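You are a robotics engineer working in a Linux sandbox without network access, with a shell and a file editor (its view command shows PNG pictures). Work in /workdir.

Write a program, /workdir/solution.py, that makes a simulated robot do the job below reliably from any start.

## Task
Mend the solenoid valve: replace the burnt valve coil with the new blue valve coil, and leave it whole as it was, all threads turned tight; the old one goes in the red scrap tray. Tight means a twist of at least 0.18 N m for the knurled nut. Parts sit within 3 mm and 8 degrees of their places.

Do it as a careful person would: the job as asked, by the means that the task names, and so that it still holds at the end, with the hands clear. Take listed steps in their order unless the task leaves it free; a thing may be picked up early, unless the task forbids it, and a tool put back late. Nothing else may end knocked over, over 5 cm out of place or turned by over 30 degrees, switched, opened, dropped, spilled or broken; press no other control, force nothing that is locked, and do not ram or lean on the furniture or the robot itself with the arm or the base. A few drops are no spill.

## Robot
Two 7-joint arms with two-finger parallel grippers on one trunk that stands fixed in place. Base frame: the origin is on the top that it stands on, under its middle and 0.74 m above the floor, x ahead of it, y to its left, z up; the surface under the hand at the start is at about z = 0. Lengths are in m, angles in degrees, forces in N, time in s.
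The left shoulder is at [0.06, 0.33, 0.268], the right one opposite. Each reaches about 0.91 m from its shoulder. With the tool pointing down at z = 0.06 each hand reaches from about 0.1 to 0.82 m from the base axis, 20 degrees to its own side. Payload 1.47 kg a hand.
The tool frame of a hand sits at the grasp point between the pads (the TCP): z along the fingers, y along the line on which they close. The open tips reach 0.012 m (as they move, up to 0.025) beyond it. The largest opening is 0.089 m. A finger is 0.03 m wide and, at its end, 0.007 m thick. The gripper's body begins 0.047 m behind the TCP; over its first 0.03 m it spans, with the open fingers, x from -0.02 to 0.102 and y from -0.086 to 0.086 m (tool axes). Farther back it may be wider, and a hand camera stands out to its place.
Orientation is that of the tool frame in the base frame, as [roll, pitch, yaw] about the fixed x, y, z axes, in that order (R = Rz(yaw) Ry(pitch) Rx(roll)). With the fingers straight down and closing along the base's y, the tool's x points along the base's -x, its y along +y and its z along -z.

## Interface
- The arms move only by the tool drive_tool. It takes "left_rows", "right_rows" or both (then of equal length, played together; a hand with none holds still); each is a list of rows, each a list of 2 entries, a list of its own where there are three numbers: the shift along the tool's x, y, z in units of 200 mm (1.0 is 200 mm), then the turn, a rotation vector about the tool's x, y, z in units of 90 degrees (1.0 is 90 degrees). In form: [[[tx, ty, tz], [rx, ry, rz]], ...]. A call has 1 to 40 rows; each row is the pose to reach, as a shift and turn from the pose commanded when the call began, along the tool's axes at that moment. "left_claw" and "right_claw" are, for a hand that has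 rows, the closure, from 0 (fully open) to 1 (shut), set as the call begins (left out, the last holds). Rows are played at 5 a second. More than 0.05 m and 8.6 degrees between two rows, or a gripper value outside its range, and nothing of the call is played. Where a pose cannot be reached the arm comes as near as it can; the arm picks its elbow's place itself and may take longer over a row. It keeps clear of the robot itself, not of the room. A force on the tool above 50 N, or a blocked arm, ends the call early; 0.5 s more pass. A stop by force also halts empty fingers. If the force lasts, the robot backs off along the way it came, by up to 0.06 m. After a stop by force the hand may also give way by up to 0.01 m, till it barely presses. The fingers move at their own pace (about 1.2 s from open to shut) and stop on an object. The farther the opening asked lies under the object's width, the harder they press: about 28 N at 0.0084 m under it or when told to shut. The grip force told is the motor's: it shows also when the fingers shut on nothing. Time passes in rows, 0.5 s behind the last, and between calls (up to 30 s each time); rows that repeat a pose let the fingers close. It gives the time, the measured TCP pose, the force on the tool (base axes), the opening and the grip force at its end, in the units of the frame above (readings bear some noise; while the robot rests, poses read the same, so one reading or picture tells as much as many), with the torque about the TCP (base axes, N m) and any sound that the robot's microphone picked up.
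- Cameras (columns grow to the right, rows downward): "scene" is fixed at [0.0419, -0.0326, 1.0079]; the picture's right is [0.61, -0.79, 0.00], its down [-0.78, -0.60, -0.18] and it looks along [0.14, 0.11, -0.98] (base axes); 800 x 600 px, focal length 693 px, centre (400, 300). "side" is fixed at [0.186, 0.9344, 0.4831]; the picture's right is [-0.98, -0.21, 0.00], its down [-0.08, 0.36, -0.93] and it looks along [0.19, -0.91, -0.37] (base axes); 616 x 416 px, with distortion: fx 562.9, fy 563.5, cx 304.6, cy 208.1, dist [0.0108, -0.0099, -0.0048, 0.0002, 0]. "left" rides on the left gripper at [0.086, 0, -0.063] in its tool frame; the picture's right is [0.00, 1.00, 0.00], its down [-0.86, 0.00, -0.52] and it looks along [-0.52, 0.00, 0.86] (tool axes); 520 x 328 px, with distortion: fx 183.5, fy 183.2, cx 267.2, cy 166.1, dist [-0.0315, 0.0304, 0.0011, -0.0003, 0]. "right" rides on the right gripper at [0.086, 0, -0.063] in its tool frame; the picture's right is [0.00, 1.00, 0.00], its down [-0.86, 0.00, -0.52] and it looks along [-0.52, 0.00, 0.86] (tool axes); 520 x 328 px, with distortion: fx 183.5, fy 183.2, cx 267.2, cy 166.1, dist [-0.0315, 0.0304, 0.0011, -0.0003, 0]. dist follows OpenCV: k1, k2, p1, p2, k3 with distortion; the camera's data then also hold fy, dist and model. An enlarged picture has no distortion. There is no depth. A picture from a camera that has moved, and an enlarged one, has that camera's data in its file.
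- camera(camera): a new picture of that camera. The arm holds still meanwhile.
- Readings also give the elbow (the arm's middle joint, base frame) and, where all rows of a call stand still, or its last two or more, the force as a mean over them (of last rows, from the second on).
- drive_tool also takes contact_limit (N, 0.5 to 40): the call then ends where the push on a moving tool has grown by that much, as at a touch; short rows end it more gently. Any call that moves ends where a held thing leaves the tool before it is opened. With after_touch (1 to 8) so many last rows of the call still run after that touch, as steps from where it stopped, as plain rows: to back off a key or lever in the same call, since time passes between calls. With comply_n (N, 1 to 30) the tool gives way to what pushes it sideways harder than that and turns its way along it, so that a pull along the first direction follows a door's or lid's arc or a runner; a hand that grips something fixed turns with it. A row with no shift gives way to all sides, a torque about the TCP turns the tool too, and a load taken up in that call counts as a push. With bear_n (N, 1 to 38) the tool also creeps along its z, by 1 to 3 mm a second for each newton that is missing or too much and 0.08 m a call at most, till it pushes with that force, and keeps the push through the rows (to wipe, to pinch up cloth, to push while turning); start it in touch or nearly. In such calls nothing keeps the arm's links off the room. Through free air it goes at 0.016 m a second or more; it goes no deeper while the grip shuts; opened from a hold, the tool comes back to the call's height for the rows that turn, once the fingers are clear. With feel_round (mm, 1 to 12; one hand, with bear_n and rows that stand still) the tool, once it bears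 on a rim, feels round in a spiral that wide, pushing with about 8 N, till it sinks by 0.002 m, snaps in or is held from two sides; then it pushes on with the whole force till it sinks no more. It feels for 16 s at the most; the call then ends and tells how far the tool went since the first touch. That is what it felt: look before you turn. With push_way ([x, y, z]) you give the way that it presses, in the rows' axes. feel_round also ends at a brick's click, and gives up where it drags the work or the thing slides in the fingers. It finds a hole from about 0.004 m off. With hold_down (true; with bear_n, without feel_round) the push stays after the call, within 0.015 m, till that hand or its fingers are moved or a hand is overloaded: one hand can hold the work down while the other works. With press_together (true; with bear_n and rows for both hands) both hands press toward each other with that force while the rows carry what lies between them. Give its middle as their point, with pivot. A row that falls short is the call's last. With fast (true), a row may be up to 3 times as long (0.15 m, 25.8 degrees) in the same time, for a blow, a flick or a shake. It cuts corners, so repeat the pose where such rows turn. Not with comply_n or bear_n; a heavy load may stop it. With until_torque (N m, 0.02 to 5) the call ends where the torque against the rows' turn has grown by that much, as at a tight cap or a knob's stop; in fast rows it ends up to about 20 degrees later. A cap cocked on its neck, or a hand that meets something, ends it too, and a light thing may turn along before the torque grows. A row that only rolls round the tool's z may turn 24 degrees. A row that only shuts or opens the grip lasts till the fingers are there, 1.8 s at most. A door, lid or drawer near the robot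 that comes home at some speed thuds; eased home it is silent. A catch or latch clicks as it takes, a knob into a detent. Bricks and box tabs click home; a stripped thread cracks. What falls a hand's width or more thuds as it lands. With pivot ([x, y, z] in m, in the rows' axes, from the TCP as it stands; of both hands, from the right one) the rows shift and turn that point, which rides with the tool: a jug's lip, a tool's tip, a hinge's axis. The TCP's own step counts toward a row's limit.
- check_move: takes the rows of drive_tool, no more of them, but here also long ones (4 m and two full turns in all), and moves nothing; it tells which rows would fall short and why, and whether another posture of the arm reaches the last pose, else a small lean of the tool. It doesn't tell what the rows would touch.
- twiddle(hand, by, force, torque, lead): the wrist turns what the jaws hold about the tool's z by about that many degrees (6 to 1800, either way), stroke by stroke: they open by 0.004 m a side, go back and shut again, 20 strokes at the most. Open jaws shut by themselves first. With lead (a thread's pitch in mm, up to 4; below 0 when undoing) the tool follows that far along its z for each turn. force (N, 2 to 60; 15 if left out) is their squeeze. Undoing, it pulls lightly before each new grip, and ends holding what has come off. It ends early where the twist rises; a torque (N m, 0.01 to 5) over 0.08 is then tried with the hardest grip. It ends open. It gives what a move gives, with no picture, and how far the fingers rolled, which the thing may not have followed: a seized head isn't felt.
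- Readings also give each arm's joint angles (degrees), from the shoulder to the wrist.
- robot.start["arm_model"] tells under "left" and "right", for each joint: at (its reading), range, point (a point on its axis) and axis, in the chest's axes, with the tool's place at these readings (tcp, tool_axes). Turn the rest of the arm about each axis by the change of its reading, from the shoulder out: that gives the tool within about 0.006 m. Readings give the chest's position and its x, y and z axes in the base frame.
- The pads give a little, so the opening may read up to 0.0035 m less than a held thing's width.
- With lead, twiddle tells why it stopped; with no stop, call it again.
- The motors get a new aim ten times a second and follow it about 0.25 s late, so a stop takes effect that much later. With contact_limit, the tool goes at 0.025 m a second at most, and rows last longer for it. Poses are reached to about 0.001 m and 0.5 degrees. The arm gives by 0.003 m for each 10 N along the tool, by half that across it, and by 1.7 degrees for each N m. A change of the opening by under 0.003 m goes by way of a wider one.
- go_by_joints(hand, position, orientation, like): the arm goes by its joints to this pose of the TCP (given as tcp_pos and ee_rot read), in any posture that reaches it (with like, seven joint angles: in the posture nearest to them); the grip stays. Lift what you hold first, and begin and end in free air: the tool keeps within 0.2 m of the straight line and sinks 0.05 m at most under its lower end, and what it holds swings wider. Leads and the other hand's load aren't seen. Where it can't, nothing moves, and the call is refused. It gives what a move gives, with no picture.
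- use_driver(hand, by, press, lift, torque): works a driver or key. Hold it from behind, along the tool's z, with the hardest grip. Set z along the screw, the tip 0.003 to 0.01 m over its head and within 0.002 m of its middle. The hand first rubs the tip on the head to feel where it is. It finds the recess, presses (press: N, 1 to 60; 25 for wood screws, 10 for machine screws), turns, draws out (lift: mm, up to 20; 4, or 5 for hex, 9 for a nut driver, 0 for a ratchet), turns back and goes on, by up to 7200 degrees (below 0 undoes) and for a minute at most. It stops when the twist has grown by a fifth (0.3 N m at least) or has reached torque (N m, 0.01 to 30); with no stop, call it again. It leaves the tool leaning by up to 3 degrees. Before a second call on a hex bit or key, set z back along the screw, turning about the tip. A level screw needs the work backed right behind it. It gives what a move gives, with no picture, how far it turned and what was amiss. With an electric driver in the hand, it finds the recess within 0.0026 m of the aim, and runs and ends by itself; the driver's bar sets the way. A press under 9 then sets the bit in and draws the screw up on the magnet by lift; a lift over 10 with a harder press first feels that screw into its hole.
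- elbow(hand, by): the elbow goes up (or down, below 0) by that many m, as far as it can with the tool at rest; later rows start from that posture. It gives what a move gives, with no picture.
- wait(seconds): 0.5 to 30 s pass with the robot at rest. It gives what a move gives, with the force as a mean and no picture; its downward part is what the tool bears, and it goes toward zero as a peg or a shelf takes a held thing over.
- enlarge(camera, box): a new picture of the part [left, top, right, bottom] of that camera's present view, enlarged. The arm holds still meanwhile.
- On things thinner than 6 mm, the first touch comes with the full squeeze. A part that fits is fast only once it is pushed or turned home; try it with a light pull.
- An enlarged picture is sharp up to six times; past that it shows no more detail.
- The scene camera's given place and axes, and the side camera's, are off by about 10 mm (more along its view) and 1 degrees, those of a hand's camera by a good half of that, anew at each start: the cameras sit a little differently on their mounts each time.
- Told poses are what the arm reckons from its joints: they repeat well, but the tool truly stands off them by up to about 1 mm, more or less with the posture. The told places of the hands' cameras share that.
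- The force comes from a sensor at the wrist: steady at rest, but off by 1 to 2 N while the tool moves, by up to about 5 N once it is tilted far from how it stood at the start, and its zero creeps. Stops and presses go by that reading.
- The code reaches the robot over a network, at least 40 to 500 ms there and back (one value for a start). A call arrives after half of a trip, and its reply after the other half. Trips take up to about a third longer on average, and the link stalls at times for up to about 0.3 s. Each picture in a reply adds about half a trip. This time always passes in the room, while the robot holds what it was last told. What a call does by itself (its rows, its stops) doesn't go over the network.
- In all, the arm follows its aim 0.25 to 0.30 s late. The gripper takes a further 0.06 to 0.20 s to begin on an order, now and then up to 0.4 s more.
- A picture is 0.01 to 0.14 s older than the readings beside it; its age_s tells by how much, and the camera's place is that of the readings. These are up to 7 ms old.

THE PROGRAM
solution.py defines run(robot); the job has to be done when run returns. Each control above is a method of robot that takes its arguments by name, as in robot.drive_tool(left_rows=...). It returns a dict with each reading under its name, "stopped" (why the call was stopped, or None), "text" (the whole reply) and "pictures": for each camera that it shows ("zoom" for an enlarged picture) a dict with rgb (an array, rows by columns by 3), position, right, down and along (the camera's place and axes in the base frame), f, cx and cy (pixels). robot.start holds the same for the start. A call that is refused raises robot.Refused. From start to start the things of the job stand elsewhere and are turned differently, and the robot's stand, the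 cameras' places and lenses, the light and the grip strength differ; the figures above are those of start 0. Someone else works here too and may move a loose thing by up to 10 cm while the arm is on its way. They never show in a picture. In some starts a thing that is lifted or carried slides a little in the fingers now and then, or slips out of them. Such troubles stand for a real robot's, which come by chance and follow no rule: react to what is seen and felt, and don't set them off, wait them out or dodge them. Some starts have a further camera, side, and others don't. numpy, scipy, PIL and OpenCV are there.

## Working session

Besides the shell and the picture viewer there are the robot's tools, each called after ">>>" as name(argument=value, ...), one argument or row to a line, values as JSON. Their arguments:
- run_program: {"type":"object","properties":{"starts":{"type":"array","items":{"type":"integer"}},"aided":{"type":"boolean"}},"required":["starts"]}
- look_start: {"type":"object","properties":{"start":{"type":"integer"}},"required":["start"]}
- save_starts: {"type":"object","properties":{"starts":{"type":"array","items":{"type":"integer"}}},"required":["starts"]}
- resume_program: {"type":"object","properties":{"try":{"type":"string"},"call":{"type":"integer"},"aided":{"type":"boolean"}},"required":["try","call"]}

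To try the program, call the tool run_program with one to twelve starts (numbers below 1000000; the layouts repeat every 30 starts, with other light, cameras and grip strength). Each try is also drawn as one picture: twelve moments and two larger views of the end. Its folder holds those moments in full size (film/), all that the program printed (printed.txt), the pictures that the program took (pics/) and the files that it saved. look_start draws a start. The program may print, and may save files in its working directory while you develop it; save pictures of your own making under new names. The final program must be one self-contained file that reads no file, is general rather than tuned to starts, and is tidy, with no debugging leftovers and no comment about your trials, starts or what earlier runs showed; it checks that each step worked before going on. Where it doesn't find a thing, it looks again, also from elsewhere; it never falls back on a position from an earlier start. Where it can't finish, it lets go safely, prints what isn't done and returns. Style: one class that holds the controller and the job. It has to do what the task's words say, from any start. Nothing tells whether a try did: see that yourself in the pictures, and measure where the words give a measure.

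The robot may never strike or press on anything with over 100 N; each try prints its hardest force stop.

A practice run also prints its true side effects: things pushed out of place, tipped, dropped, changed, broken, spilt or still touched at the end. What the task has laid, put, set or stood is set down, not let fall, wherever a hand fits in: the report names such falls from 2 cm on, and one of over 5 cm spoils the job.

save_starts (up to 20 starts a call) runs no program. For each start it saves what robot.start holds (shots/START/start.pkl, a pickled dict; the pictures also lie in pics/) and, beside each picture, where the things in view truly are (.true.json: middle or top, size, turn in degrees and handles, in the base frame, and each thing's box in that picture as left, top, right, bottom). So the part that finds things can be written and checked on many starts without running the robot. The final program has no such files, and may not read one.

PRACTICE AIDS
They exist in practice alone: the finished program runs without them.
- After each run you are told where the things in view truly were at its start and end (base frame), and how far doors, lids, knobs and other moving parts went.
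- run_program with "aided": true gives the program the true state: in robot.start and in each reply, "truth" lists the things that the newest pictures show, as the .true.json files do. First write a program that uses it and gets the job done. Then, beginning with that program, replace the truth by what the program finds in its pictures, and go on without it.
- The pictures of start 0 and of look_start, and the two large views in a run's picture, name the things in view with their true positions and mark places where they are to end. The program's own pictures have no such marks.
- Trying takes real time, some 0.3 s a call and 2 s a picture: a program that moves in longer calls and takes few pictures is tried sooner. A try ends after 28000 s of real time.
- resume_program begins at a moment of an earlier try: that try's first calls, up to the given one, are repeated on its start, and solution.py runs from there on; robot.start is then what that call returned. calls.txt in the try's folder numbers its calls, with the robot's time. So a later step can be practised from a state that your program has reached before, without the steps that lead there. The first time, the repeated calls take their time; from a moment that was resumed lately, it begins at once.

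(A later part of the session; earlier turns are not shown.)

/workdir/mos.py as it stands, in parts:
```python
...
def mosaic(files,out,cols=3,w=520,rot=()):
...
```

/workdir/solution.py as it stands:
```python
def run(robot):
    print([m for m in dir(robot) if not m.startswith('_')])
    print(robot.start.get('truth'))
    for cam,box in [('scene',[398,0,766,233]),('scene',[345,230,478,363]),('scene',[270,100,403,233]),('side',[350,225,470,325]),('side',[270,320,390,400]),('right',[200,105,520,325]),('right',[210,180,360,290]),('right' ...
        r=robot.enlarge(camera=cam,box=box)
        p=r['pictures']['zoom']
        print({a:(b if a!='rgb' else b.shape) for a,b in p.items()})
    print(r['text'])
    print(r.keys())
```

View /workdir/pics/m.png

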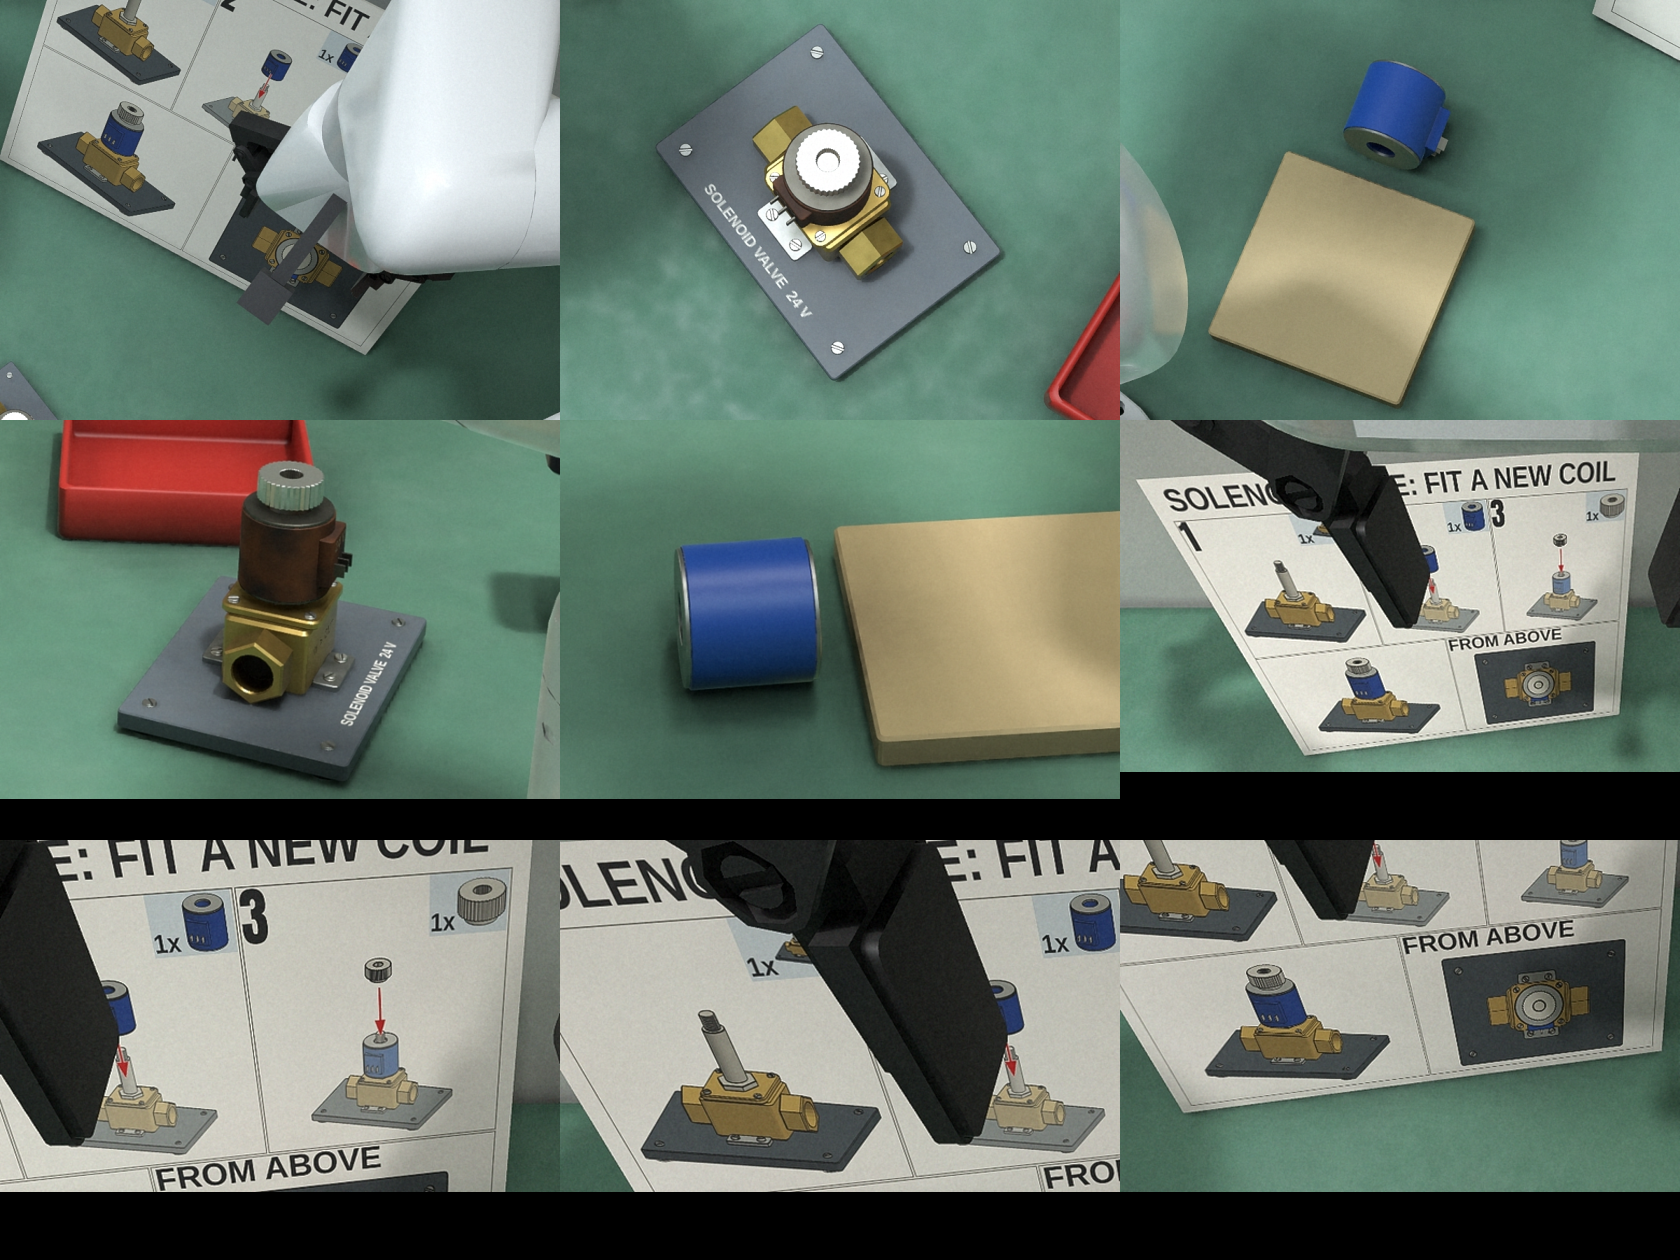

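```bash
cd /workdir; python3 -c "
import glob,mos,cv2,json
mos.mosaic([f'shots/{s}/pics/000_scene.png' for s in range(1,21)],'pics/m.png',5,380)
L=[]
for s in range(30):
  for c in ('scene','side'):
    im=cv2.imread(f'shots/{s}/pics/000_{c}.png')
    t=[t for t in json.load(open(f'shots/{s}/pics/000_{c}.true.json'))['things'] if t['name'].startswith('blue')][0]
    b=t.get('box') or [0,0,10,10]
    cx,cy=(b[0]+b[2])/2,(b[1]+b[3])/2
    p=cv2.resize(cv2.getRectSubPix(im,(80,80),(cx,cy)),(160,160),interpolation=cv2.INTER_CUBIC)
    cv2.putText(p,f'{s} t{t[\"tilt\"]}',(2,14),0,0.5,(0,255,255),1)
    L.append(p)
mos.mosaic(L,'pics/m2.png',10,160)
"
```

```text
(no output)
```

View /workdir/pics/m.png

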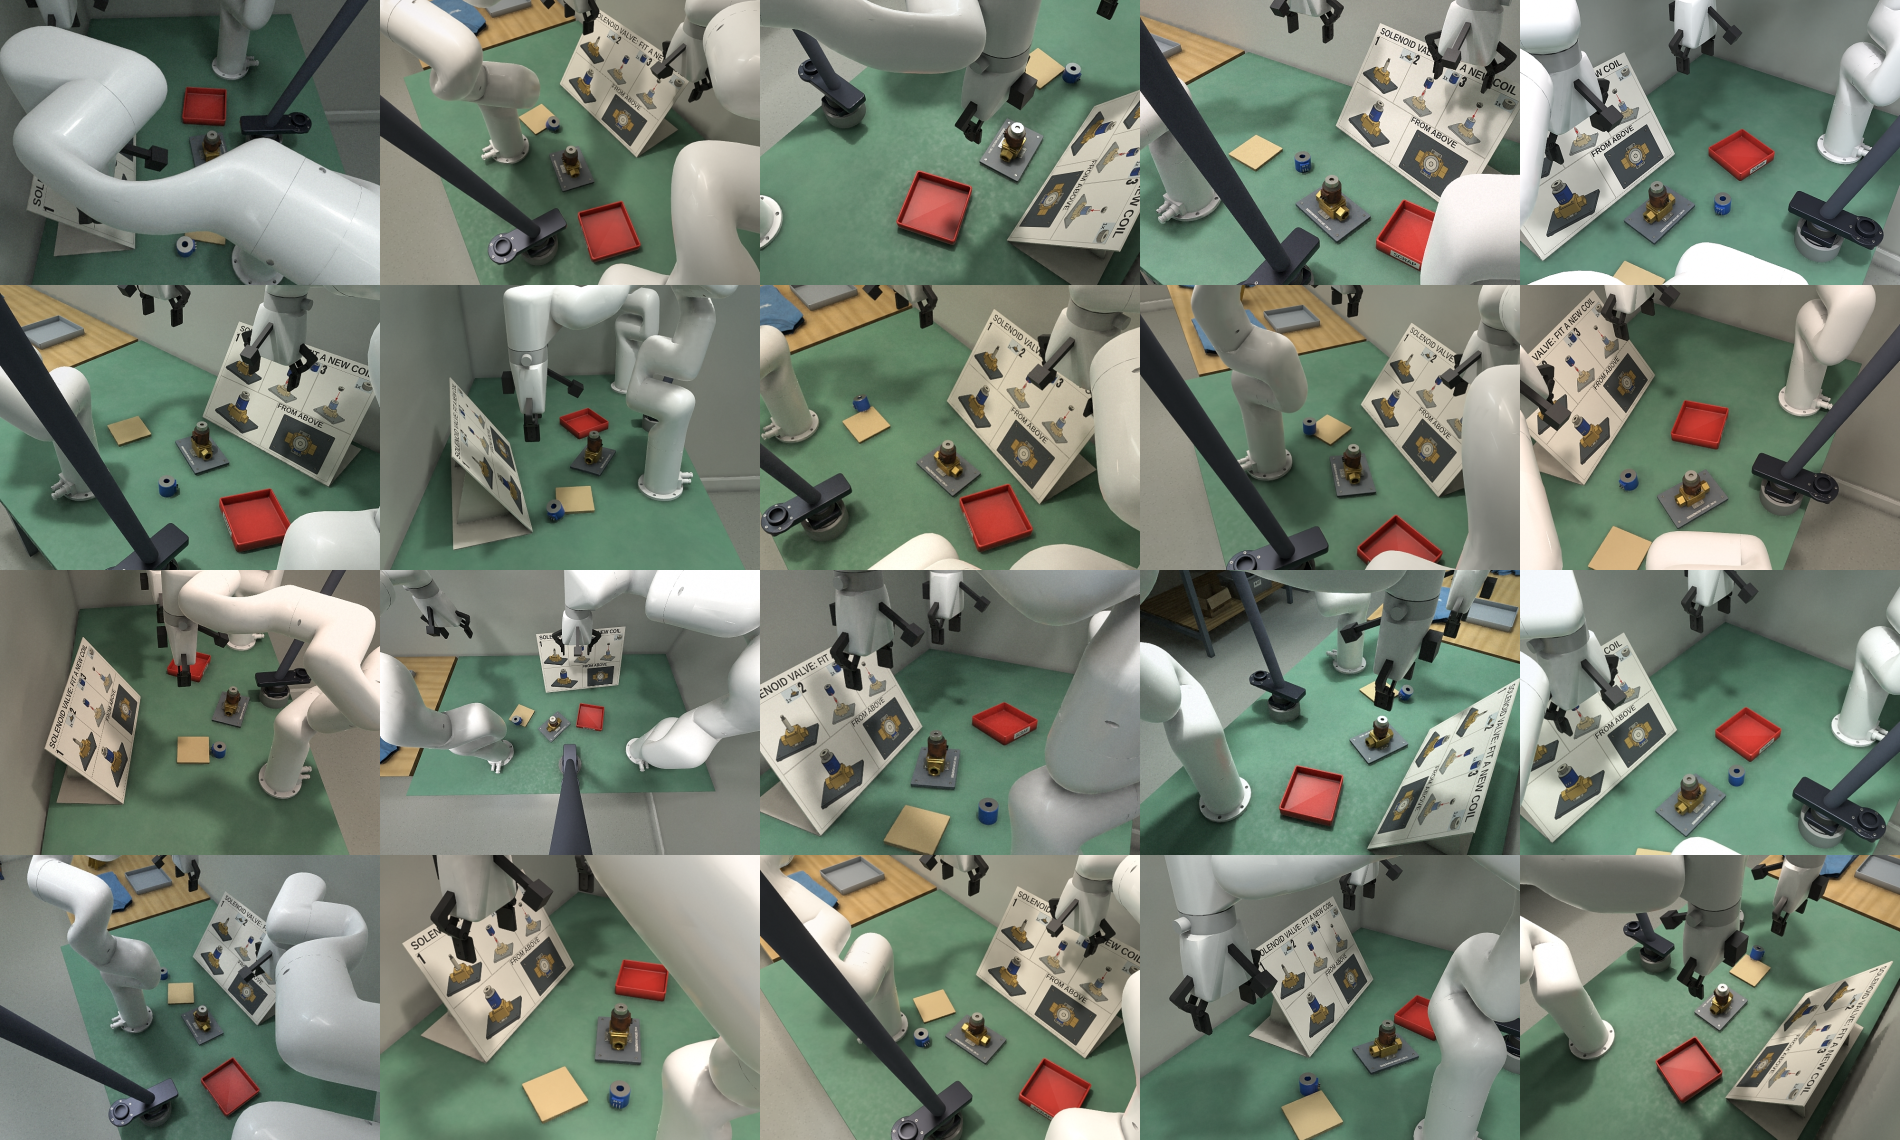

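View /workdir/pics/m2.png

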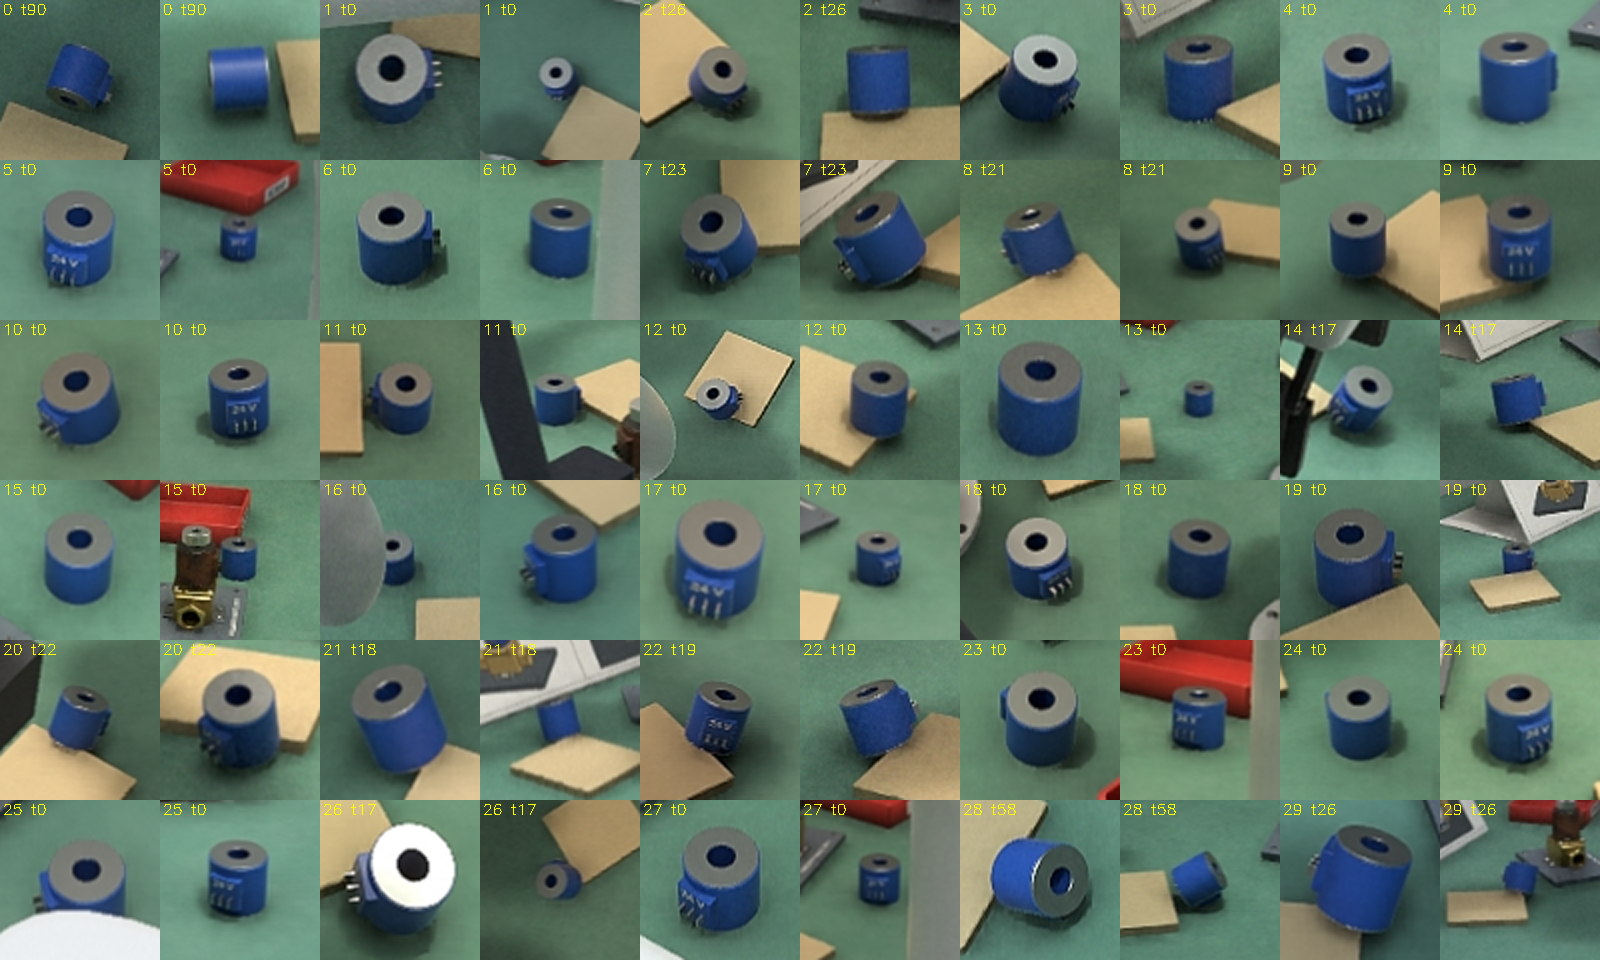

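```bash
cd /workdir; cat > base.py <<'E'
import numpy as np, cv2, pickle, time
from scipy.spatial.transform import Rotation as Rot
np.set_printoptions(precision=4,suppress=True,linewidth=160)
def down(yaw):
    "tool pointing down, tool x (camera side) toward yaw (deg)"
    return Rot.from_euler('xyz',[180,0,yaw],degrees=True).as_matrix()
class B:
    def __init__(s,robot):
        s.robot=robot; s.r=dict(robot.start); s.log=[]
        s.T={t['name']:t for t in robot.start.get('truth',[]) if 'centre' in t}
    def take(s,r,tag=''):
        s.r.update(r)
        for t in r.get('truth') or []:
            if 'centre' in t: s.T[t['name']]=t
        return r
    def pose(s,h):
        return np.array(s.r[h+'_tcp_pos']),Rot.from_euler('xyz',s.r[h+'_ee_rot'],degrees=True).as_matrix()
    def show(s,h,tag):
        r=s.r
        print(tag,r['time_s'],r[h+'_tcp_pos'],r[h+'_ee_rot'],'F',r[h+'_ft_force'],'T',r[h+'_torque'],'gap',r[h+'_finger_gap'],r[h+'_gripper_force'],'q',r[h+'_joint angles'],'stop',r['stopped'])
        ex=[l for l in r['text'].split('\n') if not l.startswith(('left_','right_','chest','time_s'))]
        if ex: print('    TEXT',ex)
    def move(s,h,p=None,R=None,step=0.04,claw=None,tag='move',**kw):
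        p0,R0=s.pose(h)
        p=p0 if p is None else np.array(p,float); R=R0 if R is None else R
        d=R0.T@(p-p0); w=Rot.from_matrix(R0.T@R).as_rotvec(degrees=True)
        n=int(max(1,np.ceil(np.linalg.norm(d)/step),np.ceil(np.linalg.norm(w)/8)))
        n=min(n,40)
        rows=[[(d*k/n/0.2).tolist(),(w*k/n/90).tolist()] for k in range(1,n+1)]
        a={h+'_rows':rows}
        if claw is not None: a[h+'_claw']=claw
        r=s.take(s.robot.drive_tool(**a,**kw)); s.show(h,tag); return r
    def claw(s,h,c): return s.move(h,claw=c,tag='claw %.2f'%c)
    def pic(s,cam,tag=''):
        r=s.take(s.robot.camera(camera=cam)); p=r['pictures'][cam]
        s.keep(p,cam,tag); return p
    def keep(s,p,cam,tag):
        s.log.append(dict(pic=p,cam=cam,tag=tag,r={k:v for k,v in s.r.items() if k.startswith(('left','right'))},T=dict(s.T)))
    def zoom(s,cam,P,size,tag=''):
        if cam in('left','right'):
            p,R=s.pose(cam); c=p+R@[0.086,0,-0.063]
            A=np.array([[0,1,0],[-0.857,0,-0.5155],[-0.5155,0,0.857]])@R.T
            q=s.robot.start['pictures'].get(cam,dict(f=183.5,cx=267,cy=166))
        else:
            q=s.robot.start['pictures'][cam]; c=q['position']; A=np.array([q['right'],q['down'],q['along']])
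        v=A@(np.array(P)-c); u=q['cx']+q['f']*v[0]/v[2]; w=q['cy']+q['f']*v[1]/v[2]; hh=q['f']*size/v[2]/2
        try:
            r=s.take(s.robot.enlarge(camera=cam,box=[float(u-hh),float(w-hh),float(u+hh),float(w+hh)]))
        except s.robot.Refused as e:
            print('refused',e); return
        p=r['pictures']['zoom']; s.keep(p,cam,tag); return p
    def dump(s): pickle.dump(s.log,open('log.pkl','wb'))
E
cat > e1.py <<'E'
def run(robot):
    b=B(robot); h='right'
    V=np.array(b.T['knurled nut']['centre']); x,y=V[:2]
    r=b.move(h,[0.3,y,0.28]); print(r['text'],r.keys(),r['pictures'].keys())
    b.move(h,[x,y,0.17]); b.move(h,[x,y,0.17],down(180))
    b.pic(h); b.zoom(h,V,0.06)
    for c in (0.25,0.5,0.75,1.0,0.45):
        b.claw(h,c); b.pic(h)
        b.zoom('side',[x,y,0.15],0.2)
    b.move(h,[x,y,0.114],step=0.01,contact_limit=6); b.pic(h); b.zoom('side',[x,y,0.1],0.1); b.zoom('scene',[x,y,0.1],0.1)
    b.claw(h,0.75); b.pic(h);b.zoom('side',[x,y,0.1],0.1); b.zoom('scene',[x,y,0.1],0.1)
    r=b.take(robot.twiddle(hand=h,by=-1800,lead=-1.5,force=30)); b.show(h,'tw')
    b.pic(h);b.zoom('side',[x,y,0.1],0.1); b.zoom('scene',[x,y,0.1],0.1)
    print(b.T['knurled nut'])
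    b.dump()
E
cat base.py e1.py > solution.py
```

```text
(no output)
```

>>> run_program(
  starts=[4],
  aided=true,
)

```text
start 4: the program ran to its end; ended at 87 s after 32 calls; force stops 0; side effects: none; picture: runs/004_start4/film.png
truly, at the start (base frame, m): solenoid valve middle [0.208, 0.044, 0.049], turned -104.0 degrees; blue valve coil middle [0.286, 0.185, 0.019], turned -38.0 degrees; knurled nut middle [0.208, 0.044, 0.095], turned -104.0 degrees; burnt valve coil middle [0.205, 0.045, 0.069], turned -104.0 degrees; red scrap tray top [0.244, -0.143, 0.004], turned 92.0 degrees; valve leaflet middle [0.502, -0.014, 0.133], turned -107.0 degrees; red scrap tray middle [0.244, -0.143, 0.015], turned -88.0 degrees; spares board middle [0.261, 0.324, 0.005], turned -93.0 degrees
truly, at the end (base frame, m): solenoid valve middle [0.208, 0.044, 0.049], turned -104.0 degrees; blue valve coil middle [0.286, 0.185, 0.019], turned -38.0 degrees; knurled nut middle [0.208, 0.044, 0.098], turned -63.0 degrees; burnt valve coil middle [0.205, 0.045, 0.069], turned -104.0 degrees; red scrap tray top [0.244, -0.143, 0.004], turned 92.0 degrees; red scrap tray middle [0.244, -0.143, 0.015], turned -88.0 degrees; valve leaflet middle [0.502, -0.014, 0.133], turned -107.0 degrees; spares board middle [0.261, 0.324, 0.005], turned -93.0 degrees
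4, 0.01] gap 0.0889 0.0 q [46.3, -9.3, 21.7, 136.4, 4.2, 52.4, -114.9] stop None
    TEXT ["right joints allow a turn about the tool's z of: [330.0, -60.0]"]
move 3.9 [0.2082, 0.0436, 0.1704] [180.0, 0.0, -180.0] F [0.2, 0.1, -0.2] T [-0.01, 0.03, 0.01] gap 0.0889 0.1 q [46.3, -9.3, 21.6, 136.4, 4.3, 52.4, -115.1] stop None
    TEXT ["right joints allow a turn about the tool's z of: [330.0, -60.0]"]
claw 0.25 5.5 [0.2082, 0.0437, 0.1704] [180.0, 0.0, -180.0] F [0.4, 0.1, -0.1] T [-0.01, 0.05, 0.0] gap 0.0668 0.0 q [46.3, -9.3, 21.6, 136.4, 4.3, 52.4, -115.1] stop None
    TEXT ["right joints allow a turn about the tool's z of: [330.0, -60.0]"]
claw 0.50 7.0 [0.2082, 0.0436, 0.1704] [180.0, 0.0, -180.0] F [0.2, 0.0, 0.0] T [0.01, 0.03, 0.0] gap 0.0448 0.1 q [46.3, -9.3, 21.6, 136.4, 4.3, 52.4, -115.0] stop None
    TEXT ["right joints allow a turn about the tool's z of: [330.0, -60.0]"]
claw 0.75 8.3 [0.2082, 0.0436, 0.1703] [180.0, 0.0, -180.0] F [0.2, 0.0, 0.0] T [0.0, 0.02, 0.0] gap 0.022 0.0 q [46.3, -9.3, 21.6, 136.4, 4.3, 52.4, -115.0] stop None
    TEXT ["right joints allow a turn about the tool's z of: [330.0, -60.0]"]
claw 1.00 9.6 [0.2082, 0.0436, 0.1703] [180.0, 0.0, -180.0] F [0.3, 0.1, 0.1] T [-0.02, 0.04, 0.0] gap 0.0 22.8 q [46.3, -9.3, 21.6, 136.4, 4.3, 52.4, -115.0] stop None
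    TEXT ["right joints allow a turn about the tool's z of: [330.0, -60.0]"]
claw 0.45 11.1 [0.2082, 0.0436, 0.1702] [180.0, 0.0, -180.0] F [0.3, -0.1, 0.1] T [0.02, 0.05, -0.01] gap 0.0486 0.0 q [46.3, -9.3, 21.6, 136.4, 4.3, 52.4, -115.0] stop None
    TEXT ["right joints allow a turn about the tool's z of: [330.0, -60.0]"]
move 14.1 [0.2076, 0.0441, 0.1143] [-179.9, 0.0, -180.0] F [0.1, -0.1, 0.1] T [0.03, 0.01, -0.01] gap 0.0486 0.1 q [46.0, -2.8, 22.5, 140.5, 1.6, 42.2, -112.7] stop None
    TEXT ["right joints allow a turn about the tool's z of: [290.0, -60.0]"]
claw 0.75 15.5 [0.2074, 0.0441, 0.1143] [-179.9, 0.0, -180.0] F [0.4, -0.2, 0.3] T [-0.01, 0.03, -0.01] gap 0.0276 14.0 q [46.0, -2.8, 22.5, 140.5, 1.6, 42.2, -112.7] stop None
    TEXT ["right joints allow a turn about the tool's z of: [290.0, -60.0]"]
tw 86.4 [0.2078, 0.0438, 0.1168] [-179.6, -0.4, -140.2] F [0.6, 0.4, 0.5] T [-0.05, 0.1, 0.0] gap 0.0416 0.1 q [42.2, -3.0, 26.3, 139.9, 1.7, 43.4, -152.6] stop None
    TEXT ['fingers rolled: -761.0', 'strokes: 6']
{'name': 'knurled nut', 'centre': [0.208, 0.044, 0.098], 'size': [0.028, 0.028, 0.015], 'yaw': -63.0, 'tilt': 0, 'foot_top_z': [0.09, 0.105]}
```

```bash
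cd /workdir; d=$(ls -d runs/* | tail -1); ls $d; cat $d/printed.txt
```

```text
calls.txt
film
film.png
log.pkl
pics
printed.txt
solution.py
move 1.8 [0.2996, 0.0444, 0.2801] [-179.9, 0.1, -180.0] F [0.0, 0.0, -0.2] T [0.0, 0.0, 0.0] gap 0.0889 0.0 q [41.4, -6.6, 15.2, 115.3, 1.7, 71.2, -124.0] stop None
    TEXT ["right joints allow a turn about the tool's z of: [300.0, -50.0]"]
time_s: 1.8
left_tcp_pos: [0.4003, 0.2314, 0.3076]
left_ee_rot: [-180.0, 0.0, 179.9]
left_ft_force: [-0.1, 0.1, 0.1]
left_torque: [-0.01, -0.01, 0.0]
left_finger_gap: 0.0889
left_gripper_force: 0.1
left_joint angles: [81.9, -41.8, -47.4, 125.6, -29.6, 86.2, -135.1]
left_elbow: [0.0741, 0.5029, 0.5099]
right_tcp_pos: [0.2996, 0.0444, 0.2801]
right_ee_rot: [-179.9, 0.1, -180.0]
right_ft_force: [0.0, 0.0, -0.2]
right_torque: [0.0, 0.0, 0.0]
right_finger_gap: 0.0889
right_gripper_force: 0.0
right_joint angles: [41.4, -6.6, 15.2, 115.3, 1.7, 71.2, -124.0]
right_elbow: [0.0629, -0.3088, 0.5651]
right joints allow a turn about the tool's z of: [300.0, -50.0]
chest position: [0.0, 0.0, 0.2681]
chest axes: [[1.0, 0.0, 0.0], [0.0, 1.0, 0.0], [0.0, 0.0, 1.0]] dict_keys(['stopped', 'text', 'time_s', 'left_tcp_pos', 'left_ee_rot', 'left_ft_force', 'left_torque', 'left_finger_gap', 'left_gripper_force', 'left_joint angles', 'left_elbow', 'right_tcp_pos', 'right_ee_rot', 'right_ft_force', 'right_torque', 'right_finger_gap', 'right_gripper_force', 'right_joint angles', 'right_elbow', "right joints allow a turn about the tool's z of", 'chest position', 'chest axes', 'truth', 'pictures']) dict_keys([])
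move 3.2 [0.2079, 0.0437, 0.17] [-179.9, 0.0, -180.0] F [0.2, 0.0, -0.1] T [0.0, 0.04, 0.01] gap 0.0889 0.0 q [46.3, -9.3, 21.7, 136.4, 4.2, 52.4, -114.9] stop None
    TEXT ["right joints allow a turn about the tool's z of: [330.0, -60.0]"]
move 3.9 [0.2082, 0.0436, 0.1704] [180.0, 0.0, -180.0] F [0.2, 0.1, -0.2] T [-0.01, 0.03, 0.01] gap 0.0889 0.1 q [46.3, -9.3, 21.6, 136.4, 4.3, 52.4, -115.1] stop None
    TEXT ["right joints allow a turn about the tool's z of: [330.0, -60.0]"]
claw 0.25 5.5 [0.2082, 0.0437, 0.1704] [180.0, 0.0, -180.0] F [0.4, 0.1, -0.1] T [-0.01, 0.05, 0.0] gap 0.0668 0.0 q [46.3, -9.3, 21.6, 136.4, 4.3, 52.4, -115.1] stop None
    TEXT ["right joints allow a turn about the tool's z of: [330.0, -60.0]"]
claw 0.50 7.0 [0.2082, 0.0436, 0.1704] [180.0, 0.0, -180.0] F [0.2, 0.0, 0.0] T [0.01, 0.03, 0.0] gap 0.0448 0.1 q [46.3, -9.3, 21.6, 136.4, 4.3, 52.4, -115.0] stop None
    TEXT ["right joints allow a turn about the tool's z of: [330.0, -60.0]"]
claw 0.75 8.3 [0.2082, 0.0436, 0.1703] [180.0, 0.0, -180.0] F [0.2, 0.0, 0.0] T [0.0, 0.02, 0.0] gap 0.022 0.0 q [46.3, -9.3, 21.6, 136.4, 4.3, 52.4, -115.0] stop None
    TEXT ["right joints allow a turn about the tool's z of: [330.0, -60.0]"]
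claw 1.00 9.6 [0.2082, 0.0436, 0.1703] [180.0, 0.0, -180.0] F [0.3, 0.1, 0.1] T [-0.02, 0.04, 0.0] gap 0.0 22.8 q [46.3, -9.3, 21.6, 136.4, 4.3, 52.4, -115.0] stop None
    TEXT ["right joints allow a turn about the tool's z of: [330.0, -60.0]"]
claw 0.45 11.1 [0.2082, 0.0436, 0.1702] [180.0, 0.0, -180.0] F [0.3, -0.1, 0.1] T [0.02, 0.05, -0.01] gap 0.0486 0.0 q [46.3, -9.3, 21.6, 136.4, 4.3, 52.4, -115.0] stop None
    TEXT ["right joints allow a turn about the tool's z of: [330.0, -60.0]"]
move 14.1 [0.2076, 0.0441, 0.1143] [-179.9, 0.0, -180.0] F [0.1, -0.1, 0.1] T [0.03, 0.01, -0.01] gap 0.0486 0.1 q [46.0, -2.8, 22.5, 140.5, 1.6, 42.2, -112.7] stop None
    TEXT ["right joints allow a turn about the tool's z of: [290.0, -60.0]"]
claw 0.75 15.5 [0.2074, 0.0441, 0.1143] [-179.9, 0.0, -180.0] F [0.4, -0.2, 0.3] T [-0.01, 0.03, -0.01] gap 0.0276 14.0 q [46.0, -2.8, 22.5, 140.5, 1.6, 42.2, -112.7] stop None
    TEXT ["right joints allow a turn about the tool's z of: [290.0, -60.0]"]
tw 86.4 [0.2078, 0.0438, 0.1168] [-179.6, -0.4, -140.2] F [0.6, 0.4, 0.5] T [-0.05, 0.1, 0.0] gap 0.0416 0.1 q [42.2, -3.0, 26.3, 139.9, 1.7, 43.4, -152.6] stop None
    TEXT ['fingers rolled: -761.0', 'strokes: 6']
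{'name': 'knurled nut', 'centre': [0.208, 0.044, 0.098], 'size': [0.028, 0.028, 0.015], 'yaw': -63.0, 'tilt': 0, 'foot_top_z': [0.09, 0.105]}
```

```bash
cd /workdir; cat > vl.py <<'E'
import sys,glob,pickle,cv2,mos,numpy as np
d=sys.argv[1] if sys.argv[1]!='-' else sorted(glob.glob('runs/*'))[-1]
L=pickle.load(open(d+'/log.pkl','rb'))
idx=eval(sys.argv[4]) if len(sys.argv)>4 else range(len(L))
ims=[]
for i in idx:
    im=L[i]['pic']['rgb'][:,:,::-1].copy(); cv2.putText(im,f"{i} {L[i]['tag']}",(3,20),0,0.7,(0,255,255),2); ims.append(im)
mos.mosaic(ims,'pics/m.png',int(sys.argv[2]),int(sys.argv[3]))
print(len(L))
E
python3 vl.py - 4 480 "[0,1,4,8,5,9,12,13,14,15,16,17,18,19,20]"
```

```text
21
```

View /workdir/pics/m.png

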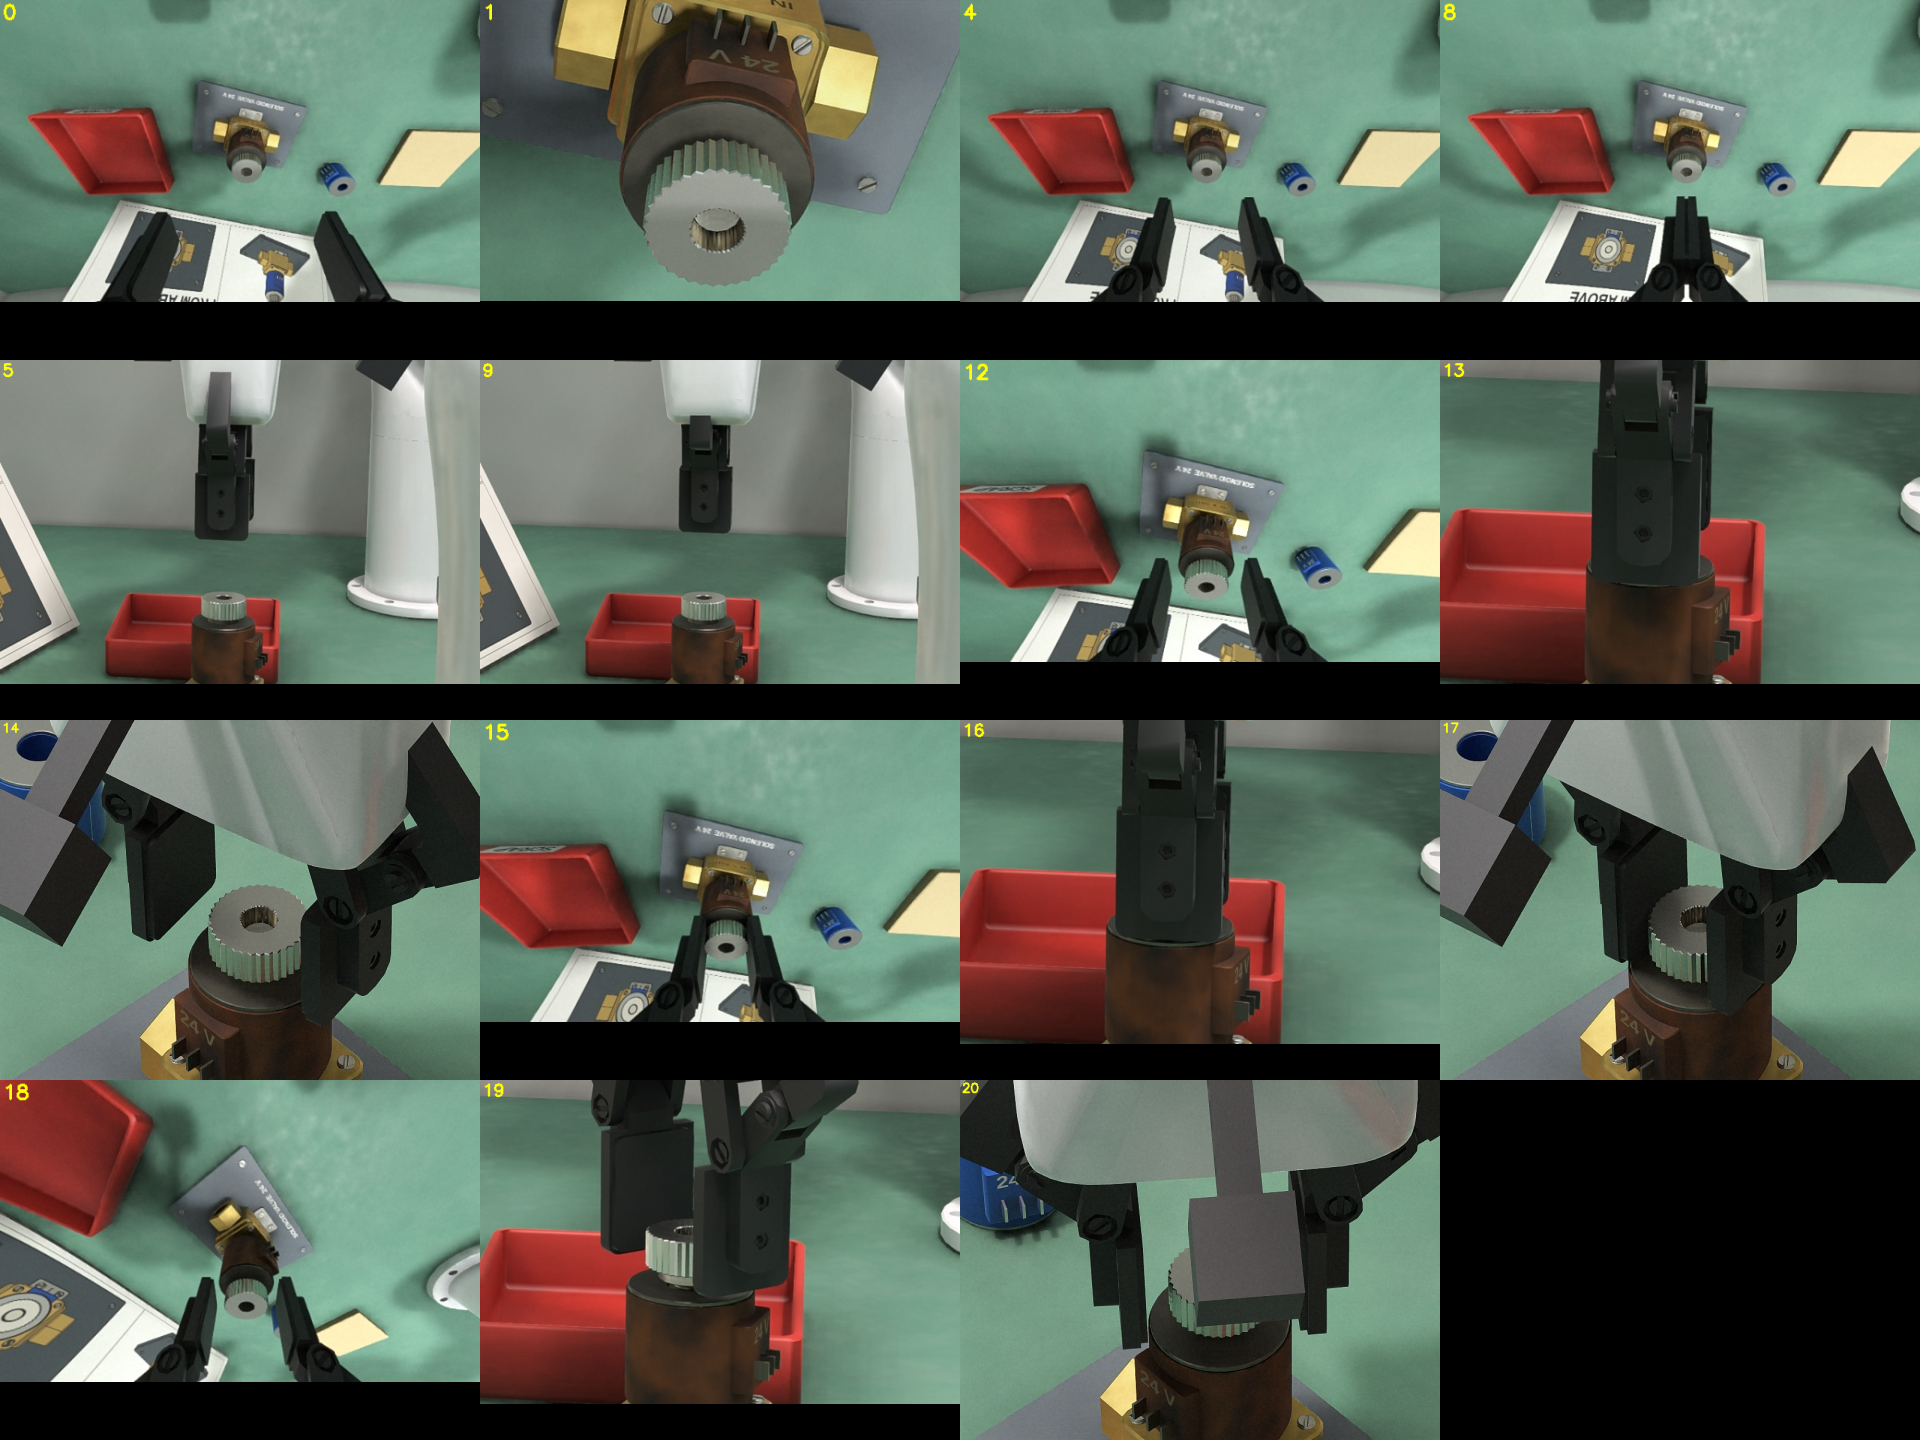

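```bash
cd /workdir; sed -i "s/^np.set_printoptions.*/&\n_f=open('out.txt','w')\nimport builtins\ndef print(*a): builtins.print(*a,file=_f,flush=True)/; s/('left_','right_','chest','time_s')/('left','right','chest','time_s')/" base.py
cat > e2.py <<'E'
def run(robot):
    b=B(robot); h='right'
    b.take(robot.wait(seconds=0.5))
    x,y=0.208,0.044
    for i in range(4):
        r=b.take(robot.twiddle(hand=h,by=-720,lead=-1.25,force=15)); b.show(h,'tw')
        b.zoom('side',[x,y,0.1],0.07)
        print(b.T['knurled nut'])
        if b.r[h+'_finger_gap']<0.03: break
    p,R=b.pose(h)
    b.move(h,p+[0,0,0.03],step=0.005,contact_limit=10); b.zoom('side',[x,y,0.11],0.07); b.zoom(h,[x,y,0.11],0.07)
    b.move(h,[0.28,-0.02,0.15],down(180))
    b.zoom('scene',[x,y,0.09],0.07)
    b.move(h,[0.28,-0.02,0.04])
    b.move(h,[0.28,-0.02,0.02],step=0.002,contact_limit=3)
    b.claw(h,0.3)
    b.move(h,[0.28,-0.02,0.15])
    b.move(h,[x,y,0.15],down(166)); b.zoom(h,[x,y,0.09],0.06)
    b.move(h,[x,y,0.082],step=0.01)
    b.claw(h,1)
    b.claw(h,1); b.zoom(h,[x,y,0.08],0.07)
    b.move(h,[x,y,0.145],step=0.005,contact_limit=10); b.pic(h); b.zoom(h,[x,y,0.08],0.07)
    b.zoom('side',[x,y,0.08],0.07);b.zoom('scene',[x,y,0.08],0.07)
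    print(b.T)
    b.dump()
E
cat base.py e2.py > solution.py; tail -3 runs/004_start4/calls.txt | cut -c1-200
```

```text
30 86.5 s camera
31 86.5 s enlarge
32 86.6 s enlarge
```

>>> resume_program(
  try="004_start4",
  call=32,
  aided=true,
)

```text
start 4: the program crashed; ended at 149 s after 2 calls; force stops 0; side effects: none; picture: runs/005_start4/film.png
truly, at the start (base frame, m): solenoid valve middle [0.208, 0.044, 0.049], turned -104.0 degrees; blue valve coil middle [0.286, 0.185, 0.019], turned -38.0 degrees; knurled nut middle [0.208, 0.044, 0.095], turned -104.0 degrees; burnt valve coil middle [0.205, 0.045, 0.069], turned -104.0 degrees; red scrap tray top [0.244, -0.143, 0.004], turned 92.0 degrees; valve leaflet middle [0.502, -0.014, 0.133], turned -107.0 degrees; red scrap tray middle [0.244, -0.143, 0.015], turned -88.0 degrees; spares board middle [0.261, 0.324, 0.005], turned -93.0 degrees
truly, at the end (base frame, m): solenoid valve middle [0.208, 0.044, 0.049], turned -104.0 degrees; blue valve coil middle [0.286, 0.185, 0.019], turned -38.0 degrees; knurled nut middle [0.208, 0.044, 0.1], turned -62.0 degrees; burnt valve coil middle [0.205, 0.045, 0.069], turned -104.0 degrees; red scrap tray top [0.244, -0.143, 0.004], turned 92.0 degrees; red scrap tray middle [0.244, -0.143, 0.015], turned -88.0 degrees; valve leaflet middle [0.502, -0.014, 0.133], turned -107.0 degrees; spares board middle [0.261, 0.324, 0.005], turned -93.0 degrees
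Traceback (most recent call last):
  File "solution.py", line 62, in run
    b.zoom('side',[x,y,0.1],0.07)
    ~~~~~~^^^^^^^^^^^^^^^^^^^^^^^
  File "solution.py", line 48, in zoom
    q=s.robot.start['pictures'][cam]; c=q['position']; A=np.array([q['right'],q['down'],q['along']])
      ~~~~~~~~~~~~~~~~~~~~~~~~~^^^^^
KeyError: 'side'
```

```bash
cd /workdir; d=$(ls -d runs/* | tail -1); cat $d/out.txt; python3 vl.py - 4 480
```

```text
tw 148.9 [0.2081, 0.0439, 0.1191] [179.9, -0.2, -140.2] F [0.7, 0.6, 0.4] T [-0.08, 0.13, 0.0] gap 0.0416 0.1 q [40.9, -3.5, 27.4, 140.1, 2.6, 43.3, -153.5] stop None
    TEXT ['fingers rolled: -720.0', 'strokes: 5']Traceback (most recent call last):
  File "/workdir/vl.py", line 3, in <module>
    L=pickle.load(open(d+'/log.pkl','rb'))
                  ~~~~^^^^^^^^^^^^^^^^^^^
FileNotFoundError: [Errno 2] No such file or directory: 'runs/005_start4/log.pkl'
```

```bash
cd /workdir; python3 - <<'E'
s=open('base.py').read()
s=s.replace("q=s.robot.start['pictures'][cam]; c=","q=s.robot.start['pictures'].get(cam) or s.robot.start['pictures'].setdefault(cam,s.robot.camera(camera=cam)['pictures'][cam]); c=")
open('base.py','w').write(s)
E
cat base.py e2.py > solution.py; tail -3 runs/005_start4/calls.txt | cut -c1-200
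```

```text
32 86.6 s enlarge
33 87.7 s wait
34 148.9 s twiddle
```

>>> resume_program(
  try="004_start4",
  call=32,
  aided=true,
)

```text
start 4: the program ran to its end; ended at 226 s after 27 calls; force stops 0; side effects: sv burnt is still touched; picture: runs/006_start4/film.png
truly, at the start (base frame, m): solenoid valve middle [0.208, 0.044, 0.049], turned -104.0 degrees; blue valve coil middle [0.286, 0.185, 0.019], turned -38.0 degrees; knurled nut middle [0.208, 0.044, 0.095], turned -104.0 degrees; burnt valve coil middle [0.205, 0.045, 0.069], turned -104.0 degrees; red scrap tray top [0.244, -0.143, 0.004], turned 92.0 degrees; valve leaflet middle [0.502, -0.014, 0.133], turned -107.0 degrees; red scrap tray middle [0.244, -0.143, 0.015], turned -88.0 degrees; spares board middle [0.261, 0.324, 0.005], turned -93.0 degrees
truly, at the end (base frame, m): solenoid valve middle [0.208, 0.044, 0.049], turned -104.0 degrees; blue valve coil middle [0.286, 0.185, 0.019], turned -38.0 degrees; knurled nut middle [0.28, -0.02, 0.008], turned -101.0 degrees; burnt valve coil middle [0.205, 0.045, 0.131], turned -104.0 degrees; red scrap tray top [0.244, -0.143, 0.004], turned 92.0 degrees; red scrap tray middle [0.244, -0.143, 0.015], turned -88.0 degrees; valve leaflet middle [0.502, -0.014, 0.133], turned -107.0 degrees; spares board middle [0.261, 0.324, 0.005], turned -93.0 degrees
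```

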